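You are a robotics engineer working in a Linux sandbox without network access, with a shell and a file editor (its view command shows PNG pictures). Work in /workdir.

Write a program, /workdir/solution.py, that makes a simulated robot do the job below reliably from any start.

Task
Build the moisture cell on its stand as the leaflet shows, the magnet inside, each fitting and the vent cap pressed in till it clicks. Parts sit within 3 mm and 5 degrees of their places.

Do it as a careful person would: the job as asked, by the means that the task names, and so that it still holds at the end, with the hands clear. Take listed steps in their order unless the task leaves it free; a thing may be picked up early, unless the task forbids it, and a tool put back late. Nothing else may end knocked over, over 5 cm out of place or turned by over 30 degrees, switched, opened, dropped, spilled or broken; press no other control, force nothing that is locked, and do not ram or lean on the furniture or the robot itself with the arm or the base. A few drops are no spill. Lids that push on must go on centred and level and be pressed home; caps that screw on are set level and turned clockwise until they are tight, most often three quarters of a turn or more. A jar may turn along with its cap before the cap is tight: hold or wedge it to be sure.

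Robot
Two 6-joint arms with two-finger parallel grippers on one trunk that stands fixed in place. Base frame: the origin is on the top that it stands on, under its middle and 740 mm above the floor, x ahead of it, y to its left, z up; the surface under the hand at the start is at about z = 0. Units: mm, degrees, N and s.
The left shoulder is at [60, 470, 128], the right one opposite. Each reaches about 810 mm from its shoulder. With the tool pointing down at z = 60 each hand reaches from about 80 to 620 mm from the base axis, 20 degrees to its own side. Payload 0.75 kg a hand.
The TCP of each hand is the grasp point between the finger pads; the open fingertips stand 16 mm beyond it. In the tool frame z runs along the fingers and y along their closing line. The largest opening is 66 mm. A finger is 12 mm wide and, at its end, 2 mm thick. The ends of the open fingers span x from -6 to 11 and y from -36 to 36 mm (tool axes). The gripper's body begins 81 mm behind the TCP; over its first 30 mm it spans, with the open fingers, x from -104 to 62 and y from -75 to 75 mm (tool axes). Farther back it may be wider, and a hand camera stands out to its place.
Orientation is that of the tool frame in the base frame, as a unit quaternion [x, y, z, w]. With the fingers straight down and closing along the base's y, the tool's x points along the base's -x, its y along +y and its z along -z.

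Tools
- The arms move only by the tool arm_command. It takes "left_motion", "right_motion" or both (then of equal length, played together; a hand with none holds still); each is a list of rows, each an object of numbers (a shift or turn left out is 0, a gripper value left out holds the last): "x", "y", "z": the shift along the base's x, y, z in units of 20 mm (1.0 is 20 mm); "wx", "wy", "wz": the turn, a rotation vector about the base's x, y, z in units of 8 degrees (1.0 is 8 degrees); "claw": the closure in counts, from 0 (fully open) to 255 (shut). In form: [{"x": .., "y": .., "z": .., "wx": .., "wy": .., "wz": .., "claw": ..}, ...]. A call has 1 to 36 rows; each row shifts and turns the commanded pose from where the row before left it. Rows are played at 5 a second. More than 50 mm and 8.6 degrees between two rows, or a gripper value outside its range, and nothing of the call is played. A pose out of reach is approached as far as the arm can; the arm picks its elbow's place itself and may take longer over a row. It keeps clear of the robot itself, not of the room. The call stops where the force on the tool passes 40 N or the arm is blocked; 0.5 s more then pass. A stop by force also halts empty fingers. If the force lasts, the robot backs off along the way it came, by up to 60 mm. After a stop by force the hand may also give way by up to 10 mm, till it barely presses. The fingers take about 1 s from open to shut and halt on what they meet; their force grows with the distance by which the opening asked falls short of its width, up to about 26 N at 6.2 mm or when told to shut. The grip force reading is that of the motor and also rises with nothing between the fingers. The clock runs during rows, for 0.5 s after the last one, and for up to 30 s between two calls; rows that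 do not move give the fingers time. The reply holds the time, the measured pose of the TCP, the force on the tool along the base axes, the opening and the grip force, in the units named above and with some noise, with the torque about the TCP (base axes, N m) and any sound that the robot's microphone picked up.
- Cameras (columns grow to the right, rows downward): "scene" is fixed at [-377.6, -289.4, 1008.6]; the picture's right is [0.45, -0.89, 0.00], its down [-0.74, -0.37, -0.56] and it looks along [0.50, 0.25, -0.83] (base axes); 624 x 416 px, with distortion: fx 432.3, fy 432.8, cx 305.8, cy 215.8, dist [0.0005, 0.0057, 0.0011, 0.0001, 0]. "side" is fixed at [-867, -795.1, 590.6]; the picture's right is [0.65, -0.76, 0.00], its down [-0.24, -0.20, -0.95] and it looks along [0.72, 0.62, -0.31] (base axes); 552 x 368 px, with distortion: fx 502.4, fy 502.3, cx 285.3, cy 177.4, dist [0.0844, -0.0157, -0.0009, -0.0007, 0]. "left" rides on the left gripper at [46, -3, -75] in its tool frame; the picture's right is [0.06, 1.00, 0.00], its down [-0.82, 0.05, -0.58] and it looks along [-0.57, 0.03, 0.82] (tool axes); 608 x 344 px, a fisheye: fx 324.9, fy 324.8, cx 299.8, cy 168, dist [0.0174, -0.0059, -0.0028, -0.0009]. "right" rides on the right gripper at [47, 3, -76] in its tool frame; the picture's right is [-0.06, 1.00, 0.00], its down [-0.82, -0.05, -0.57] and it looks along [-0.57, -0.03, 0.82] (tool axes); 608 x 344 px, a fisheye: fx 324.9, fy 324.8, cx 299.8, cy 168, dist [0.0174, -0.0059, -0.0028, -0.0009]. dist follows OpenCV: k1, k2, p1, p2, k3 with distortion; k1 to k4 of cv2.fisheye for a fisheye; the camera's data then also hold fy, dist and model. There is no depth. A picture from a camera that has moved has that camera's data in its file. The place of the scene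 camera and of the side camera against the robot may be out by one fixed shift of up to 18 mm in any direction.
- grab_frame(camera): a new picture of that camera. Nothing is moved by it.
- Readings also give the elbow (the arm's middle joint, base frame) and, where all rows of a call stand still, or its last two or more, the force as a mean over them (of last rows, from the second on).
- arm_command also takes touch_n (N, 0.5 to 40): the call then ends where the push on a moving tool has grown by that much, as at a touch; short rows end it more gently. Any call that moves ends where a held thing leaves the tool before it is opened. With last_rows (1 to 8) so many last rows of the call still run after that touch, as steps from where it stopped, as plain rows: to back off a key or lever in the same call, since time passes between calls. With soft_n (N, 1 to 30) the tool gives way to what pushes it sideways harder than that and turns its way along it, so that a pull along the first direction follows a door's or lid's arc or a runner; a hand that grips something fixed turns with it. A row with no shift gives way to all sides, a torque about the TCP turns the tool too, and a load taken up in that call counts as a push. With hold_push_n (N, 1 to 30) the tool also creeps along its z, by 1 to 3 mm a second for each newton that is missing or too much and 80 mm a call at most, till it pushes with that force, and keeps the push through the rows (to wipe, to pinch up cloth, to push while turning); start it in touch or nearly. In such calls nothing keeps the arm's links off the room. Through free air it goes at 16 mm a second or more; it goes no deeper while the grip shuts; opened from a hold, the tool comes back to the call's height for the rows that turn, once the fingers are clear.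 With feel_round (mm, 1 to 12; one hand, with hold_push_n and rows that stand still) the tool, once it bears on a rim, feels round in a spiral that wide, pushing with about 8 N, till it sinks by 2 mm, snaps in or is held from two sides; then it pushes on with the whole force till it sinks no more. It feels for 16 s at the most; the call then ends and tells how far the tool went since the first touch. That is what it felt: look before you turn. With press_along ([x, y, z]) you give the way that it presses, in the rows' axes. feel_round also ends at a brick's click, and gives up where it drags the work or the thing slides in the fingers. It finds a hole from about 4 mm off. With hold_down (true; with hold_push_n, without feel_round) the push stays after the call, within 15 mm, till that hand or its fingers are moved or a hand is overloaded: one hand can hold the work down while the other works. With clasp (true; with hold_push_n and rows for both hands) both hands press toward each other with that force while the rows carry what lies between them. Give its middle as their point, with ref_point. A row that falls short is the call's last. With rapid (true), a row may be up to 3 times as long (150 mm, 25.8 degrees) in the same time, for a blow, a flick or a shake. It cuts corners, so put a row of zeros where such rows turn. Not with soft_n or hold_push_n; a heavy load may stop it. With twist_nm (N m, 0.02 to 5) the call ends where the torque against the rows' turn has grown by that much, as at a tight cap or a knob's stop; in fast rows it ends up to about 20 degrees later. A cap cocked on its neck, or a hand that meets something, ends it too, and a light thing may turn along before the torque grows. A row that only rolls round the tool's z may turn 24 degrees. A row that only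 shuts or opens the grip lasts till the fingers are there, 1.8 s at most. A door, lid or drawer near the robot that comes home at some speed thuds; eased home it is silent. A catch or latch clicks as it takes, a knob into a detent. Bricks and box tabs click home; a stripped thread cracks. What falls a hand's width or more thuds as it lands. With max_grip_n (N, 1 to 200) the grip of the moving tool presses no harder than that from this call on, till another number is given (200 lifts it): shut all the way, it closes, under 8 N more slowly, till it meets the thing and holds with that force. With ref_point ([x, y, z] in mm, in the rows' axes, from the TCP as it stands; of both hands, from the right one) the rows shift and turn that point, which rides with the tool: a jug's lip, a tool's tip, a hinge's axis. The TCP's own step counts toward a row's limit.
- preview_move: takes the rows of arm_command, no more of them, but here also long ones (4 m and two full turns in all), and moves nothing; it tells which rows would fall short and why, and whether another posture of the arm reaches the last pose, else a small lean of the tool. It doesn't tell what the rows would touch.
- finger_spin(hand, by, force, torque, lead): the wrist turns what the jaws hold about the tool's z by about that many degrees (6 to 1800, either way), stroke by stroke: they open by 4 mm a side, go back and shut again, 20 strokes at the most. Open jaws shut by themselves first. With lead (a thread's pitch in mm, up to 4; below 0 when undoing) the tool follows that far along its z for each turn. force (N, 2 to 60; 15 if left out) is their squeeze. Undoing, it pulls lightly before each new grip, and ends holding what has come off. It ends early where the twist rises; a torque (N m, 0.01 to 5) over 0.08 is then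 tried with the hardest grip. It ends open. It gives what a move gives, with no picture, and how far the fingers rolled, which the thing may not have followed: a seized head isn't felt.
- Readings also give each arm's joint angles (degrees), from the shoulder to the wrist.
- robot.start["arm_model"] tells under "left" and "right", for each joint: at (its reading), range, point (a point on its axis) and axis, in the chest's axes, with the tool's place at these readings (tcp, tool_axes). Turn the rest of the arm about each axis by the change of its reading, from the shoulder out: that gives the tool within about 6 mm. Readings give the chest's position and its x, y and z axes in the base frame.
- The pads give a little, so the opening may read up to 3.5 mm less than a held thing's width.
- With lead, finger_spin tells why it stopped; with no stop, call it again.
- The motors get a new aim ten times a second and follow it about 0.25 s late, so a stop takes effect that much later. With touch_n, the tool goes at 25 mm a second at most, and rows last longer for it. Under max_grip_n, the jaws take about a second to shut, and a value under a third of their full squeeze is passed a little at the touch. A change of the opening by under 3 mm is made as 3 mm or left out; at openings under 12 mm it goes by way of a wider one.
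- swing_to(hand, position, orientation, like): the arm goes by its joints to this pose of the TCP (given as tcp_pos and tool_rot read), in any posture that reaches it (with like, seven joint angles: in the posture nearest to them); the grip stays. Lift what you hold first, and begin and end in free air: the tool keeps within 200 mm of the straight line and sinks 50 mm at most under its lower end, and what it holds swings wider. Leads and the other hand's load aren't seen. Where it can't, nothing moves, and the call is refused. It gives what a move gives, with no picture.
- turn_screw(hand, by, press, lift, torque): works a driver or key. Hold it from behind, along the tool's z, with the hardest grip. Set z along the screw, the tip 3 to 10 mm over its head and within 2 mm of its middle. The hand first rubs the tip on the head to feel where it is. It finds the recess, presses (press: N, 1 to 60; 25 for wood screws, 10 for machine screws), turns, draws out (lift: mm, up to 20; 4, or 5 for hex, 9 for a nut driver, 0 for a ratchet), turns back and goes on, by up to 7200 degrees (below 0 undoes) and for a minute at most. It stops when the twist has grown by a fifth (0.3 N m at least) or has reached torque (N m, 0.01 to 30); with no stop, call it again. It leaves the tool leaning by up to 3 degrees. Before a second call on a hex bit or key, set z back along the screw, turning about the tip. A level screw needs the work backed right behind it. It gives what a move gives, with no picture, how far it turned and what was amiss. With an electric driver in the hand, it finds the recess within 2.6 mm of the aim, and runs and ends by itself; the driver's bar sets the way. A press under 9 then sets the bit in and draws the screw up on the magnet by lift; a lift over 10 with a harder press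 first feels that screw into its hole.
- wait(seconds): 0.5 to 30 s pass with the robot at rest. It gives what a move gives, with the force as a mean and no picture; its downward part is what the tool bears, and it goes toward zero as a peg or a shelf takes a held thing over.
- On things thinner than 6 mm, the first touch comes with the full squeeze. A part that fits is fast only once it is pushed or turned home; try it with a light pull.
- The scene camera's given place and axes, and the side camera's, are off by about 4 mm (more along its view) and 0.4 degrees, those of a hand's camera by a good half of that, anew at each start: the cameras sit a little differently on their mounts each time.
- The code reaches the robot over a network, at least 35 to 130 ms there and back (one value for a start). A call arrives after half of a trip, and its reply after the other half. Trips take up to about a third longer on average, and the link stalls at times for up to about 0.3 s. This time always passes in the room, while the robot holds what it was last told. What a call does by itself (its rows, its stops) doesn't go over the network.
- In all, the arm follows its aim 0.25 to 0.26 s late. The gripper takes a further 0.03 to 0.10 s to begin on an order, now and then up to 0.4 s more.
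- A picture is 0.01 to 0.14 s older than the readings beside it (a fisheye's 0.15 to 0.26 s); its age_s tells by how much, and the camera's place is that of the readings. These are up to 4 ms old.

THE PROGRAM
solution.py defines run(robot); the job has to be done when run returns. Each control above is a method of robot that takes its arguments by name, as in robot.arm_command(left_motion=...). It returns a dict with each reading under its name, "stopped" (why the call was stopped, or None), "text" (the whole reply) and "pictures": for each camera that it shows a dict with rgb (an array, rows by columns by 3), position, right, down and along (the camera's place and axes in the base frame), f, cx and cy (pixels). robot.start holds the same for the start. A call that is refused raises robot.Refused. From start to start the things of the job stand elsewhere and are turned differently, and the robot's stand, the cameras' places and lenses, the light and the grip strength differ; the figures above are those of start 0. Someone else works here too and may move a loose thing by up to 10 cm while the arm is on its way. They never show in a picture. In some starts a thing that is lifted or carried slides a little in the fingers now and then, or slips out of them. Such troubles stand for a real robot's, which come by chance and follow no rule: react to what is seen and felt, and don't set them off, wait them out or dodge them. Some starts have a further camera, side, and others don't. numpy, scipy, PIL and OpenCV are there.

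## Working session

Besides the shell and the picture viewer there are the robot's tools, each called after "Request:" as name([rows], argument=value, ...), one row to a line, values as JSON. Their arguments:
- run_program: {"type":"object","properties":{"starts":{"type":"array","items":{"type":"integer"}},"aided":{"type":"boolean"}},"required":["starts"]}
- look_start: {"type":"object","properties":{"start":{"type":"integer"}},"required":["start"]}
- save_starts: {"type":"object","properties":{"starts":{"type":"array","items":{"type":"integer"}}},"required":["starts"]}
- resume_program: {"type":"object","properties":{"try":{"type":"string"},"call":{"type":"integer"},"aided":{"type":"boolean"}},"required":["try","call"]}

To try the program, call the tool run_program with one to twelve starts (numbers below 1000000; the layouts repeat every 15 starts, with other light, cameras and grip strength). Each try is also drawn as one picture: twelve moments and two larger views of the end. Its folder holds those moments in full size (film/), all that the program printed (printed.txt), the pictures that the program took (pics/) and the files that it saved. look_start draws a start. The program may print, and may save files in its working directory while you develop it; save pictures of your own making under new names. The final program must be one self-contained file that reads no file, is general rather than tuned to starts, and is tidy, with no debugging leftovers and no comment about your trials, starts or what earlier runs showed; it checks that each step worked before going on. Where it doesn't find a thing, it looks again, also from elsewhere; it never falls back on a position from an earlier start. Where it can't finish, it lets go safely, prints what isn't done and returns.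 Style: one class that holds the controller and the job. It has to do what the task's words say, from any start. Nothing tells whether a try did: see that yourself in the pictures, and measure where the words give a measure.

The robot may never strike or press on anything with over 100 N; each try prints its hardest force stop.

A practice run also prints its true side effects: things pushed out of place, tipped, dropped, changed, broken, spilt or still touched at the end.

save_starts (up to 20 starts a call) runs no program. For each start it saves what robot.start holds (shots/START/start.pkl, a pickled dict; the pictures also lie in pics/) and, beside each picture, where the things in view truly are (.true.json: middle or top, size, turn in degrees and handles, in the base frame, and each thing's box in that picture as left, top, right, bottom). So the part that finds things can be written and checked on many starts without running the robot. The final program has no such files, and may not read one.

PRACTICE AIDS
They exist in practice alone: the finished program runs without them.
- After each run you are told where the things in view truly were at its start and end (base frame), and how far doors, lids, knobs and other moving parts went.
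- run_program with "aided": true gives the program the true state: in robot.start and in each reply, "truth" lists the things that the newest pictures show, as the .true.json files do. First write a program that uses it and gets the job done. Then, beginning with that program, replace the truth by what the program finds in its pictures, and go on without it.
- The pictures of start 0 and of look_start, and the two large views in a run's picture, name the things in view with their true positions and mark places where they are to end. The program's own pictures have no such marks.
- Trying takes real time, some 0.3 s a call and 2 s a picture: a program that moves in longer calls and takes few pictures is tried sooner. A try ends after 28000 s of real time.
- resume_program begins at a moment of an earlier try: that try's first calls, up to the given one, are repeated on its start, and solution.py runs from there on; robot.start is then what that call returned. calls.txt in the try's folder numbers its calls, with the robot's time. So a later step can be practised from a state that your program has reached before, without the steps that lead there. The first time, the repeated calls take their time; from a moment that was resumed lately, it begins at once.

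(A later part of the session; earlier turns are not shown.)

```bash
cd /workdir && ls && wc -l src/*.py exp/*.py && cat build.py
```

```text
__pycache__
build.py
cam.py
core.py
dev.py
dumptruth.py
exp
fake.py
m_cal.py
m_cal2.py
m_cal3.py
m_det.py
m_f2.py
m_fing.py
m_lid.py
m_mot.py
m_mot2.py
m_mot3.py
m_plan.py
m_st.py
m_st2.py
m_steps.py
m_ves.py
meas.py
mont.py
mont2.py
off.py
pics
runs
shots
solution.py
src
start0
v
  186 src/a_geom.py
  231 src/b_vision.py
  341 src/c_things.py
  121 src/d_control.py
  180 src/e_route.py
   47 src/f_find.py
   96 src/g_handle.py
   47 exp/dev.py
   25 exp/e1.py
   20 exp/e2.py
   13 exp/e3.py
   10 exp/e4.py
 1317 total
import sys,glob
parts=sorted(glob.glob('/workdir/src/[a-y]_*.py'))
src=''.join(open(p).read() for p in parts)
open('/workdir/core.py','w').write(src)
if len(sys.argv)>1:
    src+=''.join('\n'+open('/workdir/exp/'+a+'.py').read() for a in sys.argv[1:])
open('/workdir/solution.py','w').write(src)
compile(src,'solution.py','exec')
```

```bash
cd /workdir && cat src/a_geom.py src/b_vision.py
```

```text
"""Builds the moisture cell: vessel, magnet, lid, five fittings and vent cap.

Poses are 4 x 4 matrices in the base frame; units are mm, degrees and N.
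"""
from types import SimpleNamespace

import cv2
import numpy as np
from scipy.ndimage import map_coordinates
from scipy.optimize import least_squares
from scipy.spatial.transform import Rotation

UP = np.array([0.0, 0.0, 1.0])


# ---------------------------------------------------------------- poses

def turn(vector):
    """Rotation matrix of a rotation vector in degrees."""
    return cv2.Rodrigues(np.radians(np.asarray(vector, float)))[0]


def turn_of(rotation):
    """Rotation vector, in degrees, of a rotation matrix."""
    return Rotation.from_matrix(rotation).as_rotvec(degrees=True)


def about_z(angle):
    c, s = np.cos(np.radians(angle)), np.sin(np.radians(angle))
    return np.array([[c, -s, 0], [s, c, 0], [0, 0, 1]])


def about_y(angle):
    c, s = np.cos(np.radians(angle)), np.sin(np.radians(angle))
    return np.array([[c, 0, s], [0, 1, 0], [-s, 0, c]])


def frame(place=(0, 0, 0), rotation=np.eye(3)):
    pose = np.eye(4)
    pose[:3, :3], pose[:3, 3] = rotation, place
    return pose


def upright(place, yaw=0.0):
    return frame(place, about_z(yaw))


def tool_at(place, heading, lean):
    """Tool pose whose fingers point down, leaning forward along a heading."""
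    return frame(place, about_z(heading) @ about_y(180 - lean))


def inverse(pose):
    return frame(-pose[:3, :3].T @ pose[:3, 3], pose[:3, :3].T)


def apply(pose, points):
    return np.asarray(points, float) @ pose[:3, :3].T + pose[:3, 3]


def shifted(pose, shift):
    return frame(pose[:3, 3] + shift, pose[:3, :3])


def nudged(pose, twist):
    """The pose after a shift and a turn, both given in its own axes."""
    return pose @ frame(twist[:3], turn(twist[3:6]))


def twist_between(start, end):
    step = inverse(start) @ end
    return np.r_[step[:3, 3], turn_of(step[:3, :3])]


def unit(vectors):
    vectors = np.asarray(vectors, float)
    return vectors / (np.linalg.norm(vectors, axis=-1, keepdims=True) + 1e-12)


def length(vector):
    return float(np.linalg.norm(vector))


def bearing(vector):
    return float(np.degrees(np.arctan2(vector[1], vector[0])))


def wrapped(angle):
    return (angle + 180) % 360 - 180


def tilt_of(pose):
    return float(np.degrees(np.arccos(np.clip(pose[2, 2], -1, 1))))


def eased(count):
    """Fractions of a way that starts and ends gently."""
    return (1 - np.cos(np.pi * np.arange(1, count + 1) / count)) / 2


# ---------------------------------------------------------------- arms

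JOINTS = [0, 1, 3, 4, 5, 6]
CAMERA_IN_TOOL = {
    'left': frame((47.05, -2.8, -75.7), turn((-28.1, -26.45, 83.62))),
    'right': frame((47.05, 2.8, -75.7), turn((-26.85, -28.5, 90.2))),
}


def make_arm(side, start):
    """The measures and the state of one arm."""
    model = start['arm_model'][side]
    shoulder, elbow, wrist = (np.array(model['point'][j], float) for j in (1, 3, 5))
    upper, handed = elbow - shoulder, np.sign(model['axis'][0][2])
    outward = upper @ about_z(handed * model['at'][0])[:, 0]
    limits = np.array(model['range'], float)[JOINTS]
    return SimpleNamespace(
        side=side, shoulder=shoulder + UP * start['chest position'][2],
        upper=length(upper), fore=length(wrist - elbow), hand=length(model['tcp'] - wrist),
        bend=np.degrees(np.arctan2(outward, upper[2])) - model['at'][1],
        low=limits[:, 0], high=limits[:, 1], signs=np.array([handed, 1, 1, handed, 1, handed]),
        offsets=np.zeros(6), shift=np.zeros(3), mount=np.zeros(6), sightings=[], fingertips=None,
        read=None, joints=None, opening=None, aim=None, lag=np.zeros(6), way=np.zeros(6),
        load=None, grasp=None)


def links(arm, q):
    """Elbow, wrist and tool pose at the joint angles q."""
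    waist = about_z(q[0])
    elbow = arm.shoulder + arm.upper * (waist @ about_y(q[1] + arm.bend))[:, 2]
    fore = waist @ about_y(q[1] + q[2])
    wrist = elbow + arm.fore * fore[:, 2]
    tool = fore @ about_z(q[3]) @ about_y(q[4]) @ about_z(q[5])
    return elbow, wrist, frame(wrist + arm.hand * tool[:, 2], tool)


def forward(arm, q):
    return links(arm, q)[2]


def backward(arm, pose, bent=1):
    """Joint angles for a tool pose, elbow up; None where it is out of reach."""
    wrist = pose[:3, 3] - arm.hand * pose[:3, 2] - arm.shoulder
    span = length(wrist)
    if not 60 < span < arm.upper + arm.fore - 0.5:
        return None
    slope = np.degrees(np.arccos(wrist[2] / span))
    at_shoulder, at_wrist = (
        np.degrees(np.arccos((span ** 2 + a ** 2 - b ** 2) / (2 * span * a)))
        for a, b in ((arm.upper, arm.fore), (arm.fore, arm.upper)))
    waist, lift = bearing(wrist), slope - at_shoulder - arm.bend
    rest = (about_z(waist) @ about_y(slope + at_wrist)).T @ pose[:3, :3]
    roll = bearing(bent * rest[:2, 2])
    pitch = bent * np.degrees(np.arccos(np.clip(rest[2, 2], -1, 1)))
    spin = bearing((about_z(roll) @ about_y(pitch)).T @ rest[:, 0])
    return np.array([waist, lift, slope + at_wrist - lift, roll, pitch, spin])


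def true_pose(arm, q):
    """Where the tool really is when the joints read q."""
    return shifted(forward(arm, q + arm.offsets), arm.shift)


def joints_for(arm, pose, spare=3.0):
    """Joint readings that put the tool truly at the pose; None outside their ranges."""
    q = backward(arm, shifted(pose, -arm.shift))
    if q is None:
        return None
    q = q - arm.offsets
    inside = np.all(q > arm.low + spare) and np.all(q < arm.high - spare)
    return q if inside and q[4] > 8 and q[2] > 24 else None


def lead(arm, q):
    """How far each joint's command has to lie beyond q, for its sag and its friction."""
    elbow, wrist, _ = links(arm, q)
    load = (0.006 * elbow + 0.013 * wrist - 0.019 * arm.shoulder) @ about_z(q[0])[:, 0]
    sag = np.array([0, -0.16 * (load - 2.5), 0, 0, 0, 0])
    return arm.lag + sag + arm.way * np.array([0.3, 0.2 + 0.08 * abs(load), 0.4, 0.12, 0.1, 0.1])


def corrected(arm, q, pose):
    """A pose reported by the robot, with the arm's known errors taken out."""
    return true_pose(arm, q) @ inverse(forward(arm, q)) @ pose


# ---------------------------------------------------------------- cameras

GREY, COLOUR = 0, 1


def make_view(picture):
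    """A picture with its camera's data and the layers in which edges are sought."""
    u, _, vt = np.linalg.svd(np.array([picture[k] for k in ('right', 'down', 'along')], float).T)
    rgb = np.asarray(picture['rgb'], np.float32)
    layers = [cv2.GaussianBlur(a, (0, 0), 0.6) for a in (rgb.mean(2), np.ptp(rgb, axis=2))]
    return SimpleNamespace(
        pose=frame(picture['position'], u @ vt), rgb=rgb, layers=np.array(layers),
        focal=np.array([picture['f'], picture.get('fy', picture['f'])], float),
        middle=np.array([picture['cx'], picture['cy']], float),
        dist=np.array(picture.get('dist', np.zeros(5)), float),
        fisheye=picture.get('model') == 'fisheye', free=np.ones(rgb.shape[:2], np.uint8))


def project(view, points):
    """Pixels of points given in the base frame."""
    q = (np.asarray(points, float) - view.pose[:3, 3]) @ view.pose[:3, :3]
    k = view.dist
    if view.fisheye:
        r = np.hypot(q[..., 0], q[..., 1]) + 1e-9
        t = np.minimum(np.arctan2(r, q[..., 2]), 1.45)
        t2 = t * t
        flat = q[..., :2] * (t * (1 + t2 * (k[0] + t2 * (k[1] + t2 * (k[2] + t2 * k[3])))) / r)[..., None]
    else:
        flat = np.clip(q[..., :2] / np.maximum(q[..., 2:], 1.0), -1.2, 1.2)
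        r2 = (flat ** 2).sum(-1, keepdims=True)
        flat = flat * (1 + r2 * (k[0] + r2 * k[1]))
    return flat * view.focal + view.middle


def ray(view, pixel):
    """Unit direction, in the base frame, in which a pixel looks."""
    flat = (np.asarray(pixel, float) - view.middle) / view.focal
    bent = np.linalg.norm(flat, axis=-1, keepdims=True) + 1e-9
    t, k = bent, view.dist
    for _ in range(6):
        t2 = t * t
        t = bent / (1 + t2 * (k[0] + t2 * (k[1] + view.fisheye * t2 * (k[2] + t2 * k[3]))))
    t = t if view.fisheye else np.arctan(t)
    return np.concatenate([flat / bent * np.sin(t), np.cos(t)], -1) @ view.pose[:3, :3].T


def at_height(view, pixel, z):
    """The point at height z that a pixel shows."""
    way = ray(view, pixel)
    return view.pose[:3, 3] + way * (z - view.pose[2, 3]) / np.minimum(way[..., 2:], -1e-3)


def pick(image, pixels):
    """Values of an image at the nearest pixels."""
    at = np.rint(pixels).astype(int)
    return image[np.clip(at[..., 1], 0, image.shape[0] - 1), np.clip(at[..., 0], 0, image.shape[1] - 1)]


def shown(view, pixels):
    """Which pixels lie in the picture and are not behind the fingers."""
    size = np.array(view.free.shape[::-1])
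    return np.all((pixels > 2) & (pixels < size - 3), -1) & (pick(view.free, pixels) > 0)


def hide(view, points, margin=4):
    """Marks as hidden what lies behind the convex body with these corners."""
    hull = cv2.convexHull(np.rint(project(view, points)).astype(np.int32))
    cv2.fillConvexPoly(view.free, hull, 0)
    if margin:
        cv2.polylines(view.free, [hull], True, 0, 2 * margin)


# ---------------------------------------------------------------- outlines
# An outline is an array with one row a point: its place, the way from the bright
# side to the dark side, the way along the edge, and the layer that shows the edge.

def outline(places, normals, tangents, layer=GREY):
    places, normals, tangents = np.broadcast_arrays(places, normals, tangents)
    return np.c_[places, normals, tangents, np.full(len(places), layer)]


def edge(start, end, normal, count, layer=GREY):
    start, end = np.array(start, float), np.array(end, float)
    places = start + (end - start) * np.linspace(0.08, 0.92, count)[:, None]
    return outline(places, np.array(normal, float), unit(end - start), layer)


def rim(middle, radius, eye, part, count, sign=1, share=0.85, layer=GREY):
    """The 'near' or the 'far' arc of a level circle, or 'all' of it; sign 1 is bright inside."""
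    away = eye[:2] - middle[:2]
    half = np.arccos(min(1.0, radius / (length(away) + 1e-9)))
    offset, span = {'near': (0, half * share), 'far': (np.pi, (np.pi - half) * share),
                    'all': (0, np.pi * (1 - 1 / count))}[part]
    angles = np.arctan2(away[1], away[0]) + offset + np.linspace(-span, span, count)
    radial = np.c_[np.cos(angles), np.sin(angles), np.zeros(count)]
    return outline(np.array(middle) + radius * radial, sign * radial, np.cross(UP, radial), layer)


def flanks(foot, radius, height, eye, count, sign=1, layer=GREY):
    """The two straight edges of an upright cylinder."""
    away = eye[:2] - foot[:2]
    half = np.degrees(np.arccos(min(1.0, radius / (length(away) + 1e-9))))
    radials = [about_z(bearing(away) + s * half)[:, 0] for s in (-1, 1)]
    return np.vstack([edge(foot + radius * r, foot + radius * r + UP * height, sign * r, count, layer)
                      for r in radials])


def box_outline(low, high, rounding, eye, count):
    """The outer edges of a bright box with rounded edges."""
    bounds = np.array([low, high], float) + [[rounding], [-rounding]]
    parts = []
    for along in range(3):
        i, j = (k for k in range(3) if k != along)
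        for si, sj in ((0, 0), (0, 1), (1, 0), (1, 1)):
            faces = [(eye[k] - bounds[s, k]) * (2 * s - 1) > 0 for k, s in ((i, si), (j, sj))]
            if faces[0] != faces[1]:
                ends = bounds.copy()
                ends[:, i], ends[:, j] = bounds[si, i], bounds[sj, j]
                normal = unit(np.cross(ends[1] - ends[0], ends[0] - eye))
                normal *= np.sign(normal @ (ends[0] - bounds.mean(0)))
                parts.append(edge(*(ends + rounding * normal), normal, count))
    return np.vstack(parts)


def drawn(view, shape, pose):
    """A shape's outline in a view: its rows, their pixels and their normals in the picture."""
    rows = shape(apply(inverse(pose), view.pose[:3, 3]))
    pixels, across, along = project(view, apply(pose, [
        rows[:, :3], rows[:, :3] + 0.1 * rows[:, 3:6], rows[:, :3] + 0.1 * rows[:, 6:9]]))
    normals = unit((along - pixels)[:, ::-1] * [-1, 1])
    normals *= np.where(((across - pixels) * normals).sum(1) < 0, -1, 1)[:, None]
    return rows, pixels, normals


def trace(view, shape, pose, reach, contrast):
    """Finds the edges within reach pixels of a shape's outline."""
    rows, pixels, normals = drawn(view, shape, pose)
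    steps = np.arange(-reach - 0.5, reach + 0.51, 0.25)
    probes = pixels[:, None] + steps[:, None] * normals[:, None]
    layer = np.broadcast_to(rows[:, 9:], probes.shape[:2])
    values = map_coordinates(view.layers, [layer, probes[..., 1], probes[..., 0]], order=1, mode='nearest')
    fall = values[:, :-4] - values[:, 4:]
    best, peak = fall.argmax(1), fall.max(1)
    weights = np.clip(fall - 0.6 * peak[:, None], 0, None) * (abs(np.arange(fall.shape[1]) - best[:, None]) <= 6)
    offsets = (weights * steps[2:-2]).sum(1) / (weights.sum(1) + 1e-9)
    offsets -= 0.2 * (rows[:, 9] == GREY)       # bright areas bleed a little into dark ones
    visible = shown(view, pixels)
    good = visible & (peak > contrast) & (best > 0) & (best < fall.shape[1] - 1)
    return SimpleNamespace(view=view, points=rows[good, :3], normals=normals[good], visible=visible.sum(),
                           pixels=(pixels + offsets[:, None] * normals)[good], total=len(rows))


def fit(views, shape, guess, spread, reaches=(6, 4, 2, 2), contrast=10, prior=None):
    """Fits a shape's pose to the edges in some views.

    spread holds the expected error of the prior pose, as shifts and turns in its own axes.
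    The result tells the pose, how much of the outline is in sight and how much of that matches.
    """
    prior = guess if prior is None else prior
    spread = np.maximum(np.array(spread, float), 1e-3)
    twist = twist_between(prior, guess)

    def misses(traces, twist):
        pose = nudged(prior, twist)
        return np.concatenate([((project(t.view, apply(pose, t.points)) - t.pixels) * t.normals).sum(1)
                               for t in traces])

    for reach in reaches:
        traces = [trace(v, shape, nudged(prior, twist), reach, contrast) for v in views]
        for width in (reach / 2, reach / 4, reach / 5):
            miss = misses(traces, twist)
            slopes = np.array([(misses(traces, twist + 0.01 * e) - miss) / 0.01 for e in np.eye(6)])
            weighted = slopes / (1 + (miss / width) ** 2)
            twist = twist - np.linalg.solve(weighted @ slopes.T + np.diag(spread ** -2),
                                            weighted @ miss + twist / spread ** 2)
    visible = sum(t.visible for t in traces)
    return SimpleNamespace(pose=nudged(prior, twist), sight=visible / sum(t.total for t in traces),
                           match=(abs(misses(traces, twist)) < 0.8).sum() / max(visible, 8))


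def slopes_of(layer, blur, floor):
    """Directions in which a layer darkens, of length near 1 wherever it clearly does."""
    down, right = np.gradient(cv2.GaussianBlur(layer, (0, 0), blur))
    return -np.dstack([right, down]) / (np.hypot(right, down) + floor)[..., None]


def align(view, shape, guesses, reach, step=2):
    """Slides the outline of each guess over the picture; gives the best guess, moved to its best place."""
    slopes = np.array([slopes_of(layer, step, 4) * view.free[..., None] for layer in view.layers])
    slopes[:, [0, -1]] = slopes[:, :, [0, -1]] = 0
    steps = np.arange(-reach, reach + 1, step)
    moves = np.dstack(np.meshgrid(steps, steps)).reshape(-1, 2)
    best = (-np.inf,)
    for guess in guesses:
        rows, pixels, normals = drawn(view, shape, guess)
        at = np.rint(pixels).astype(int) + moves[:, None]
        found = slopes[rows[:, 9].astype(int), np.clip(at[..., 1], 0, slopes.shape[1] - 1),
                       np.clip(at[..., 0], 0, slopes.shape[2] - 1)]
        scores = (found * normals).sum(2).mean(1)
        if scores.max() > best[0]:
            best = (scores.max(), guess, apply(guess, rows[:, :3].mean(0)), moves[scores.argmax()])
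    _, guess, middle, move = best
    eye = view.pose[:3, 3]
    swing = turn(np.degrees(np.cross(unit(middle - eye), ray(view, project(view, middle) + move))))
    return frame(eye + swing @ (guess[:3, 3] - eye), swing @ guess[:3, :3])


BENCH = (-90.0, 520.0, -560.0, 600.0)


def circles(view, z, radii, count, scale=2.0):
    """Middles of the best matches of level circles at height z; a negative radius is dark inside."""
    xs, ys = np.arange(*BENCH[:2], scale), np.arange(*BENCH[2:], scale)
    plane = np.dstack([*np.meshgrid(xs, ys), np.full((len(ys), len(xs)), z)])
    pixels = project(view, plane).astype(np.float32)
    slopes = slopes_of(cv2.remap(view.layers[GREY], pixels, None, cv2.INTER_LINEAR), 0.9, 8)
    slopes *= shown(view, pixels)[..., None]
    half = int(max(map(abs, radii)) / scale) + 3
    grid = scale * np.dstack(np.meshgrid(*[np.arange(-half, half + 1)] * 2))
    ring = sum(np.sign(r) * np.exp(-((np.linalg.norm(grid, axis=2) - abs(r)) / scale) ** 2) for r in radii)
    kernel = unit(grid) * (ring / abs(ring).sum())[..., None]
    scores = sum(cv2.filter2D(slopes[..., k], -1, kernel[..., k]) for k in (0, 1))
    middles = []
    for _ in range(count):
        row, column = np.unravel_index(scores.argmax(), scores.shape)
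        if scores[row, column] > 0.15:
            middles.append(plane[row, column])
        cv2.circle(scores, (int(column), int(row)), half // 2, 0, -1)
    return middles
```

```bash
cd /workdir && cat src/c_things.py src/d_control.py
```

```text
# ---------------------------------------------------------------- the things
# The stand's frame lies on the bench under the middle of its ring, x toward the rod.

STAND_LOW, STAND_HIGH = (-65, -60, 1), (95, 60, 60)
STAND_MIDDLE = (15, 0, 50, 0, 0, 0)
ROD_X, ROD_TOP = 68.0, 187.0


def point(x, y, z):
    return np.array([x, y, z], float)


def stand_shape(eye):
    return np.vstack([
        box_outline(STAND_LOW, STAND_HIGH, 5, eye, 14),
        rim(UP * 74, 38, eye, 'far', 24, -1), rim(UP * 60, 38, eye, 'near', 24, -1),
        rim(UP * 60, 31, eye, 'far', 16, 1, 0.65), rim(UP * 71, 31, eye, 'near', 16, 1, 0.65),
        rim(point(ROD_X, 0, 136.5), 10, eye, 'near', 8, -1, 0.7),
        flanks(point(ROD_X, 0, 62), 5, 23, eye, 6, -1)])


def finger_shape(opening):
    """The edges of both fingers as the hand's camera sees them, in the tool's frame."""
    parts = []
    for s in (-1, 1):
        near, far, back, inner = (point(x, s * (y + opening / 2), z) for x, y, z in (
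            (8.4, 0, 15.6), (-1.9, -0.1, 15.3), (14.1, 16, -16.4), (-16.8, 4, -26.4)))
        parts += [edge(near, back, (-1, -s, -1), 14), edge(near, far, (0, s, -1), 6),
                  edge(far, inner, (1, s, 0), 14)]
    return lambda eye: np.vstack(parts)


def finger_body(opening, side):
    """Points on the edges of one finger, in the tool's frame."""
    levels = np.array([16, 11, 5, -2, -10, -20, -30, -42, -60, -80], float)
    x0, x1, thick = (np.interp(-levels, [-16, 14, 42, 80], v) for v in (
        (-3, -12, -22, -22), (9, 14, 20, 20), (2, 17, 30, 30)))
    return np.vstack([np.c_[x, side * (opening / 2 + y), levels]
                      for x in (x0, (x0 + x1) / 2, x1) for y in (0 * thick, thick)])


def grid_points(xs, ys, zs):
    return np.stack(np.meshgrid(xs, ys, zs), -1).reshape(-1, 3).astype(float)


HAND_BODY = np.vstack([
    grid_points(np.linspace(-40, 62, 7), np.linspace(-75, 75, 10), (-81,)),
    grid_points((-40, 10, 62), np.linspace(-75, 75, 10), (-96, -111)),
    grid_points((-104, -88, -72, -56), (-35, -17, 0, 17, 35), (-81, -115, -150)),
    grid_points((-40, 0, 45), (-45, -15, 15, 45), (-135, -160, -185, -210, -235)),
    grid_points((40, 60), (-12, 12), (-68,))])


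# The vessel's and the lid's frames lie under their middles, the lid's x toward its eye.
# A fitting's and the cap's frames lie at the shoulder between head and plug.

LID_TOP, LID_SEAT = 19.0, 139.0
RACK_TOP, RACK_PITCH = 92.0, 37.7
PLUG = 12.0


def fitting(port, slot, head, below, hue=None, radius=8.0):
    """A fitting: its port in the lid, its slot in the rack, its head's height and its length below that."""
    return SimpleNamespace(
        port=point(*(16.26 * np.array(port)), LID_TOP), slot=point(slot * RACK_PITCH, 0, RACK_TOP),
        head=head, below=below, hue=hue, radius=radius, rest=RACK_TOP,
        shape=lambda eye: head_shape(eye, radius, head), body=[(radius, 0, head), (6, -PLUG, 0), (2, -below, 0)])


def head_shape(eye, radius, height):
    return np.vstack([flanks(UP, radius, height - 2, eye, 8, 1, COLOUR),
                      rim(UP * 0, radius, eye, 'near', 6, 1, 0.8, COLOUR),
                      rim(UP * (height - 0.5), radius - 0.4, eye, 'far', 6, 1, 0.8, COLOUR)])


def vessel_shape(eye):
    return np.vstack([rim(UP * 86, 41, eye, 'far', 30, 1, 0.95), rim(UP * 82, 41, eye, 'near', 30, 1, 0.95),
                      rim(UP * 82, 35.3, eye, 'far', 24, -1), rim(UP * 86, 35.3, eye, 'near', 24, -1)])


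def lid_shape(eye):
    boss = point(ROD_X, 0, 0)
    disc = np.vstack([rim(UP * LID_TOP, 45, eye, 'far', 36, 1, 0.95), rim(UP * 7, 45, eye, 'near', 30, 1, 0.9)])
    ear = np.vstack([rim(boss + UP * 27, 12, eye, 'far', 14), rim(boss + UP * 7, 12, eye, 'near', 10)])
    parts = [disc[(disc[:, 0] < 0) | (abs(disc[:, 1]) > 15)], ear[ear[:, 0] > ROD_X - 6],
             rim(boss + UP * 27, 6, eye, 'near', 6, -1, 0.7)]
    for name in FITTINGS:
        port = PARTS[name].port
        parts.append(rim(port - UP * 0.7, 6.6, eye, 'near', 6, -1, 0.7))
        if name in ('septum stopper', 'dosing tip', 'platinum electrode'):
            parts.append(rim(port, 9.3, eye, 'all', 10, 1, layer=COLOUR))
    return np.vstack(parts)


def cap_shape(eye):
    return np.vstack([rim(UP * 14, 12, eye, 'far', 14), rim(UP * 0, 12, eye, 'near', 12),
                      flanks(UP * 0, 12, 14, eye, 3)])


def magnet_shape(eye):
    along = unit(np.array([1, 0, 0]) - unit(eye) * unit(eye)[0])
    across = np.cross(unit(eye), along)
    parts = []
    for s in (-1, 1):
        angles = np.radians(np.linspace(-65, 65, 6))[:, None]
        radial = s * np.cos(angles) * along + np.sin(angles) * across
        parts += [edge(point(-11, 0, 0) + 4 * s * across, point(11, 0, 0) + 4 * s * across, s * across, 9),
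                  outline(point(11 * s, 0, 0) + 4 * radial, radial, np.cross(unit(eye), radial))]
    return np.vstack(parts)


def rack_shape(names):
    """The rack with those of the coloured fittings that still stand in it."""
    def shape(eye):
        parts = [box_outline((-105, -35, RACK_TOP - 5), (105, 35, RACK_TOP), 0, eye, 12)]
        for part in (PARTS[name] for name in names if PARTS[name].hue is not None):
            parts.append(part.shape(eye - part.slot) + np.r_[part.slot, np.zeros(7)])
        return np.vstack(parts)
    return shape


def leaflet_shape(eye):
    """The foot and the sides of the leaflet, which leans back along its x."""
    return np.vstack([edge((0, -210, 2), (0, 210, 2), (-1, 0, -1), 40)]
                     + [edge((0, y, 2), (75, y, 132), (0, y, 0), 12) for y in (-210, 210)])


PARTS = {
    'vessel': SimpleNamespace(shape=vessel_shape, rest=0.0, body=[(31, 0, 55), (41, 55, 86)]),
    'magnet': SimpleNamespace(shape=magnet_shape, rest=4.0, body=[(15, -4, 4)]),
    'lid': SimpleNamespace(shape=lid_shape, rest=0.0, body=[(34, 0, 7), (45, 7, LID_TOP)]),
    'septum stopper': fitting((0, 0), -1, 20, 12, hue=0),
    'dosing tip': fitting((-1, 1), 2, 34, 62, hue=135),
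    'platinum electrode': fitting((1, 1), -2, 52, 66, hue=220),
    'drain tip': fitting((-1, -1), 0, 34, 74, hue=48),
    'drying tube': fitting((1, -1), 1, 84, 12, radius=11.0),
    'vent cap': SimpleNamespace(shape=cap_shape, rest=9.0, body=[(12, 0, 14), (9, -9, 0)]),
}
FITTINGS = [name for name, part in PARTS.items() if hasattr(part, 'port')]


def shape_of(name, racked=FITTINGS):
    return {'rack': rack_shape(racked), 'leaflet': leaflet_shape}.get(name) or PARTS[name].shape


def hull_of(name):
    """Points on a part's surface, in its own frame."""
    if name == 'magnet':
        return grid_points((-14, -7, 0, 7, 14), (-3, 3), (-3, 3))
    rings = [(0, *cylinder) for cylinder in PARTS[name].body] + [(ROD_X, 12, 7, 27)] * (name == 'lid')
    return np.vstack([rim(point(x, 0, z), radius, UP, 'all', 4 + int(radius / 2))[:, :3]
                      for x, radius, bottom, top in rings
                      for z in np.linspace(bottom, top, 2 + int((top - bottom) / 20))])


def colour_spots(view, hue):
    """Pixels at the middles of the larger patches of a colour."""
    hsv = cv2.cvtColor(view.rgb, cv2.COLOR_RGB2HSV)
    mask = (abs(wrapped(hsv[..., 0] - hue)) < 22) & (hsv[..., 1] > 0.4) & (view.layers[COLOUR] > 35)
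    _, _, stats, middles = cv2.connectedComponentsWithStats(mask.astype(np.uint8) * view.free)
    return [middles[k] for k in 1 + np.argsort(-stats[1:, cv2.CC_STAT_AREA])[:4]
            if stats[k, cv2.CC_STAT_AREA] > 30]


def bright_spots(view, z, least, most):
    """Poses at height z of bright patches of a given area in mm2, x along their length."""
    grey, found = view.layers[GREY], []
    for level in (0.5, 0.75):
        dark, bright = np.percentile(grey[view.free > 0], (15, 99.95))
        mask = (grey > dark + level * (bright - dark)).astype(np.uint8) * view.free
        count, labels, stats, middles = cv2.connectedComponentsWithStats(mask)
        for k in range(1, count):
            place = at_height(view, middles[k], z)
            area = stats[k, cv2.CC_STAT_AREA] * (length(place - view.pose[:3, 3]) / view.focal[0]) ** 2
            on_bench = BENCH[0] < place[0] < BENCH[1] and BENCH[2] < place[1] < BENCH[3]
            if least < area < most and on_bench and all(length(place - p[:3, 3]) > 4 for p in found):
                points = at_height(view, np.argwhere(labels == k)[:, ::-1], z)[:, :2]
                found.append(upright(place, bearing(np.linalg.eigh(np.cov(points.T))[1][:, 1])))
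    return found


def rack_guesses(view):
    """Poses of the rack that two coloured heads in a view suggest."""
    heads = [(part.slot[0], at_height(view, pixel, RACK_TOP + part.head / 2))
             for part in (PARTS[name] for name in FITTINGS) if part.hue is not None
             for pixel in colour_spots(view, part.hue)]
    return [upright((a - unit((b - a) * [1, 1, 0]) * along_a) * [1, 1, 0], bearing(b - a))
            for along_a, a in heads for along_b, b in heads
            if along_b > along_a and abs(length((b - a)[:2]) - (along_b - along_a)) < 8]


def on_level(view, pose, z, middle):
    """An upright pose at height z whose given middle lies on the same line of sight."""
    place = at_height(view, project(view, apply(pose, middle)), z + middle[2])
    level = upright(place, bearing(pose[:3, 0]))
    return shifted(level, -level[:3, :3] @ middle)


def guesses_for(view, name):
    """Poses at which a view may show a thing that stands on the bench."""
    if name == 'vessel':
        return [upright(m * [1, 1, 0]) for m in circles(view, 84, (41, -35), 2)]
    if name == 'lid':
        return [on_level(view, align(view, lid_shape, [upright(m * [1, 1, 0], yaw) for yaw in range(0, 360, 8)], 4),
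                         0, UP * LID_TOP) for m in circles(view, 14, (45,), 2)]
    if name == 'magnet':
        return [shifted(pose, -unit(pose[:3, 3] - view.pose[:3, 3]) * rise / abs(unit(pose[:3, 3] - view.pose[:3, 3])[2]))
                for pose in bright_spots(view, 4, 90, 420) for rise in (0, 12)]
    if name == 'vent cap':
        return [shifted(pose, UP * -7) for pose in bright_spots(view, 16, 220, 950)]
    if name == 'rack':
        return rack_guesses(view)
    guesses = [upright((350, 250, 0), yaw) for yaw in range(-30, 31, 3)]
    return [on_level(view, align(view, leaflet_shape, guesses, 160, 5), 0, UP * 2)]


def support(views, shape, pose):
    """How strongly some views show a shape at a pose: matching edge points count for it, missing ones against."""
    total = 0.0
    for view in views:
        seen = trace(view, shape, pose, 2, 14)
        if seen.visible > 0.3 * seen.total:
            total += (len(seen.points) - 0.5 * seen.visible) / seen.total
    return total


# ---------------------------------------------------------------- room
# An obstacle is a function that gives the distances of points from its surface.

def block(pose, low, high):
    middle, half = np.add(low, high) / 2, np.subtract(high, low) / 2
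    into = inverse(pose)

    def distance(points):
        out = abs(apply(into, points) - middle) - half
        return np.linalg.norm(np.maximum(out, 0), axis=-1) + np.minimum(out.max(-1), 0)
    return distance


def post(pose, radius, bottom, top):
    into = inverse(pose)

    def distance(points):
        p = apply(into, points)
        side, ends = np.hypot(p[:, 0], p[:, 1]) - radius, np.maximum(bottom - p[:, 2], p[:, 2] - top)
        return np.hypot(np.maximum(side, 0), np.maximum(ends, 0)) + np.minimum(np.maximum(side, ends), 0)
    return distance


def bar(start, end, radius):
    start, way = np.array(start, float), np.subtract(end, start)

    def distance(points):
        share = np.clip((points - start) @ way / (way @ way), 0, 1)
        return np.linalg.norm(points - start - share[:, None] * way, axis=1) - radius
    return distance


def arm_obstacles(arm):
    elbow, wrist, _ = links(arm, arm.joints + arm.offsets)
    tool = true_pose(arm, arm.joints)
    return [bar(arm.shoulder, elbow, 60), bar(elbow, wrist, 50), bar(wrist, apply(tool, UP * -100), 55),
            block(tool, (-104, -75, -150), (62, 75, -75)), block(tool, (-20, -55, -80), (20, 55, 16))]


def fixed_obstacles(arms):
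    """The robot's mast and the feet of its arms."""
    found = [post(frame(), 55, 0, 110), bar((0, 0, 60), (-110, 0, 600), 28),
             block(frame(), (-200, -80, 560), (30, 80, 800))]
    for arm in arms:
        foot = upright(arm.shoulder * [1, 1, 0])
        found += [post(foot, 115, 0, 25), post(foot, 80, 0, 90), post(foot, 65, 0, 200)]
    return found


def stand_obstacles(pose):
    rod = nudged(pose, (ROD_X, 0, 0, 0, 0, 0))
    return [block(pose, STAND_LOW, STAND_HIGH), post(pose, 38, 60, 74),
            post(rod, 5, 60, ROD_TOP), post(rod, 10, 136, 146)]


def thing_obstacles(name, pose):
    if name == 'stand':
        return stand_obstacles(pose)
    if name == 'rack':
        return [block(pose, (-105, -35, 0), (105, 35, RACK_TOP))]
    if name == 'leaflet':
        return [block(nudged(pose, (0, 0, 0, 0, 30, 0)), (-3, -215, 0), (30, 215, 310)),
                block(pose, (140, -215, 0), (200, 215, 265)), block(pose, (0, -215, 0), (200, 215, 8))]
    if name == 'magnet':
        return [bar(apply(pose, (-11, 0, 0)), apply(pose, (11, 0, 0)), 4)]
    found = [post(pose, *cylinder) for cylinder in PARTS[name].body]
    return found + [post(nudged(pose, (ROD_X, 0, 0, 0, 0, 0)), 12, 7, 27)] * (name == 'lid')


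# ---------------------------------------------------------------- grips

PAD_X = 3.0


def pinch(place, heading, lean, depth):
    """The tool pose whose pads meet at a place, depth mm beyond the TCP."""
    return nudged(tool_at(place, heading, lean), (-PAD_X, 0, -depth, 0, 0, 0))


def tip_drop(lean, depth):
    """How far the fingers' lowest corner lies under the place where their pads meet."""
    return 6 * abs(np.sin(np.radians(lean))) + (16 - depth) * np.cos(np.radians(lean))


def grips_of(name):
    """Ways to hold a part: the tool's pose in its frame, the width held, the opening to come with, a cost."""
    def grip(tool, width, opening, cost):
        return SimpleNamespace(tool=tool, width=width, opening=opening, cost=cost)

    if name == 'vessel':
        return [grip(pinch((0, side * 38.2, 84), 0, lean, 10), 5.7, 30, abs(lean) / 8)
                for lean in (0, 12, 24, 36) for side in (-1, 1)]
    if name == 'lid':
        return [grip(pinch((ROD_X, 0, 20.5 + tip_drop(lean, 13)), heading, lean, 13), 24, 40, abs(lean) / 5)
                for lean in (0, 10, 18, 26, 34, -12, -26) for heading in (-90, 90)]
    if name == 'magnet':
        return [grip(pinch((0, 0, tip_drop(lean, 14) - 3), heading, lean, 14), width, width + 16, cost + abs(lean) / 5)
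                for lean in (0, 12, 24, 34, -12) for heading, width, cost in ((0, 8, 0), (90, 30, 12))]
    if name == 'vent cap':
        return [grip(pinch((0, 0, 9), 0, lean, 11), 24, 40, abs(lean - 15) / 8) for lean in (0, 15, 28, 38, 48)]
    part = PARTS[name]
    return [grip(pinch((0, 0, max(part.head - 11, 14)), 0, lean, 9), 2 * part.radius, 2 * part.radius + 13,
                 abs(lean - 15) / 8) for lean in (0, 15, 28, 38, 48)]


def yaws_of(name):
    """The turns about its upright axis that leave a part as it is."""
    return {'lid': (0,), 'magnet': (0, 180)}.get(name, range(0, 360, 10))


def backed(pose, distance):
    """A tool pose drawn back along the fingers."""
    return nudged(pose, (0, 0, -distance, 0, 0, 0))


class CellBuilder:
    """Controls the two arms and does the job."""

    def __init__(self, robot):
        self.robot = robot
        self.arms = {side: make_arm(side, robot.start) for side in ('left', 'right')}
        self.things = {}
        self.views = []
        self.done = []
        self.in_rack = list(FITTINGS)
        self.reply = None
        self.note(robot.start)
        for arm in self.arms.values():
            arm.aim = arm.read.copy()
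            reported = make_view(robot.start['pictures'][arm.side]).pose
            arm.eye_shift = reported[:3, 3] - (arm.read @ CAMERA_IN_TOOL[arm.side])[:3, 3]

    # ------------------------------------------------------------ readings

    def note(self, reply):
        """Takes over the readings of a reply."""
        self.reply = reply
        for side, arm in self.arms.items():
            arm.read = frame(reply[side + '_tcp_pos'], Rotation.from_quat(reply[side + '_tool_rot']).as_matrix())
            angles = np.array(reply[side + '_joint angles'], float)[JOINTS] * arm.signs
            exact = backward(arm, arm.read, 1 if angles[4] > 0 else -1)
            arm.joints = exact if exact is not None and abs(exact - angles).max() < 2 else angles
            arm.opening = reply[side + '_opening']

    def where(self, arm):
        """The true pose of an arm's tool."""
        return corrected(arm, arm.joints, arm.read)

    def other(self, arm):
        return self.arms['left' if arm.side == 'right' else 'right']

    def look(self, arm):
        """A new view from an arm's camera."""
        view = make_view(self.robot.grab_frame(camera=arm.side)['pictures'][arm.side])
        view.arm, view.joints, view.reported = arm, arm.joints, shifted(view.pose, -arm.eye_shift)
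        view.pose = nudged(corrected(arm, view.joints, view.reported), arm.mount)
        for side in (-1, 1):
            hide(view, apply(self.where(arm), finger_body(arm.opening, side)), 8)
        return view

    # ------------------------------------------------------------ motion

    def play(self, arm, aims, rest=1, claw=None, **options):
        """Leads the commanded pose through the aims; tells whether all rows were played."""
        rows, last = [], arm.aim
        for aim in aims:
            shift, spin = aim[:3, 3] - last[:3, 3], turn_of(aim[:3, :3] @ last[:3, :3].T)
            count = int(max(length(shift) / 48, length(spin) / 8.4)) + 1
            values = np.r_[shift / 20, spin / 8] / count
            rows += [dict(zip(('x', 'y', 'z', 'wx', 'wy', 'wz'), map(float, values))) for _ in range(count)]
            last = aim
        rows += [{'x': 0.0} for _ in range(rest)]
        if claw is not None:
            rows[0]['claw'] = claw
        arm.aim = last
        for first in range(0, len(rows), 36):
            self.note(self.robot.arm_command(**{arm.side + '_motion': rows[first:first + 36]}, **options))
            if self.reply['stopped']:
                arm.aim = forward(arm, arm.joints + lead(arm, arm.joints))
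                return False
        return True

    def follow(self, arm, path, learn=True, **options):
        """Moves through joint readings, each commanded ahead by the joint's sag and friction."""
        aims, last = [], arm.joints
        for q in path:
            going = abs(q - last) > 0.1
            arm.way, last = np.where(going, np.sign(q - last), arm.way), np.where(going, q, last)
            aims.append(forward(arm, q + lead(arm, q)))
        done = self.play(arm, aims, **options)
        if done and learn:
            arm.lag = arm.lag + 0.7 * np.clip(path[-1] - arm.joints, -2, 2)
        return done

    def line(self, arm, start, end, step):
        """Joint readings along a straight way of the tool; None if it leaves the arm's reach."""
        twist = twist_between(start, end)
        count = int(1.57 * max(length(twist[:3]) / step, length(twist[3:]) / min(step / 3, 7))) + 2
        path = [joints_for(arm, nudged(start, share * twist), 1.0) for share in eased(count)]
        if any(q is None for q in path) or abs(np.diff(path, axis=0)).max() > 60:
            return None
        return path

    def move(self, arm, pose, step=15, **options):
        """Moves the tool along a straight line, by at most step mm a row."""
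        path = self.line(arm, self.where(arm), pose, step)
        return path is not None and self.follow(arm, path, **options)

    def settle(self, arm, pose, within=1.5):
        """Brings the tool to within some millimetres of a pose that it is near to."""
        goal = joints_for(arm, pose, 0.5)
        for _ in range(5):
            miss = twist_between(pose, self.where(arm))
            if goal is None or (length(miss[:3]) < within and length(miss[3:]) < 1.0):
                break
            self.follow(arm, [goal])

    def steer(self, arm, spot, target, within=0.5):
        """Brings a spot that rides with the tool over a target by the wrist, which sticks least."""
        for _ in range(5):
            miss = (target - apply(self.where(arm), spot))[:2]
            if length(miss) < within:
                break
            here = apply(true_pose(arm, arm.joints), spot)
            slopes = np.array([(apply(true_pose(arm, arm.joints + 0.1 * e), spot) - here)[:2] / 0.1
                               for e in np.eye(6)]).T
            ease = np.array([0.01, 0, 0.01, 1, 1, 0])
            step = ease * (slopes.T @ np.linalg.solve((slopes * ease) @ slopes.T + 0.1 * np.eye(2), miss))
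            step[5] = -step[3] * np.cos(np.radians(arm.joints[4]))
            self.play(arm, [forward(arm, backward(arm, arm.aim) + np.clip(step, -1.5, 1.5))])
        return length((target - apply(self.where(arm), spot))[:2])

    def open_to(self, arm, opening, **options):
        """Sets the fingers' opening; 0 grips with the full force."""
        self.play(arm, [], rest=4, claw=int(round(255 * (1 - min(opening, 66) / 66))), **options)
```

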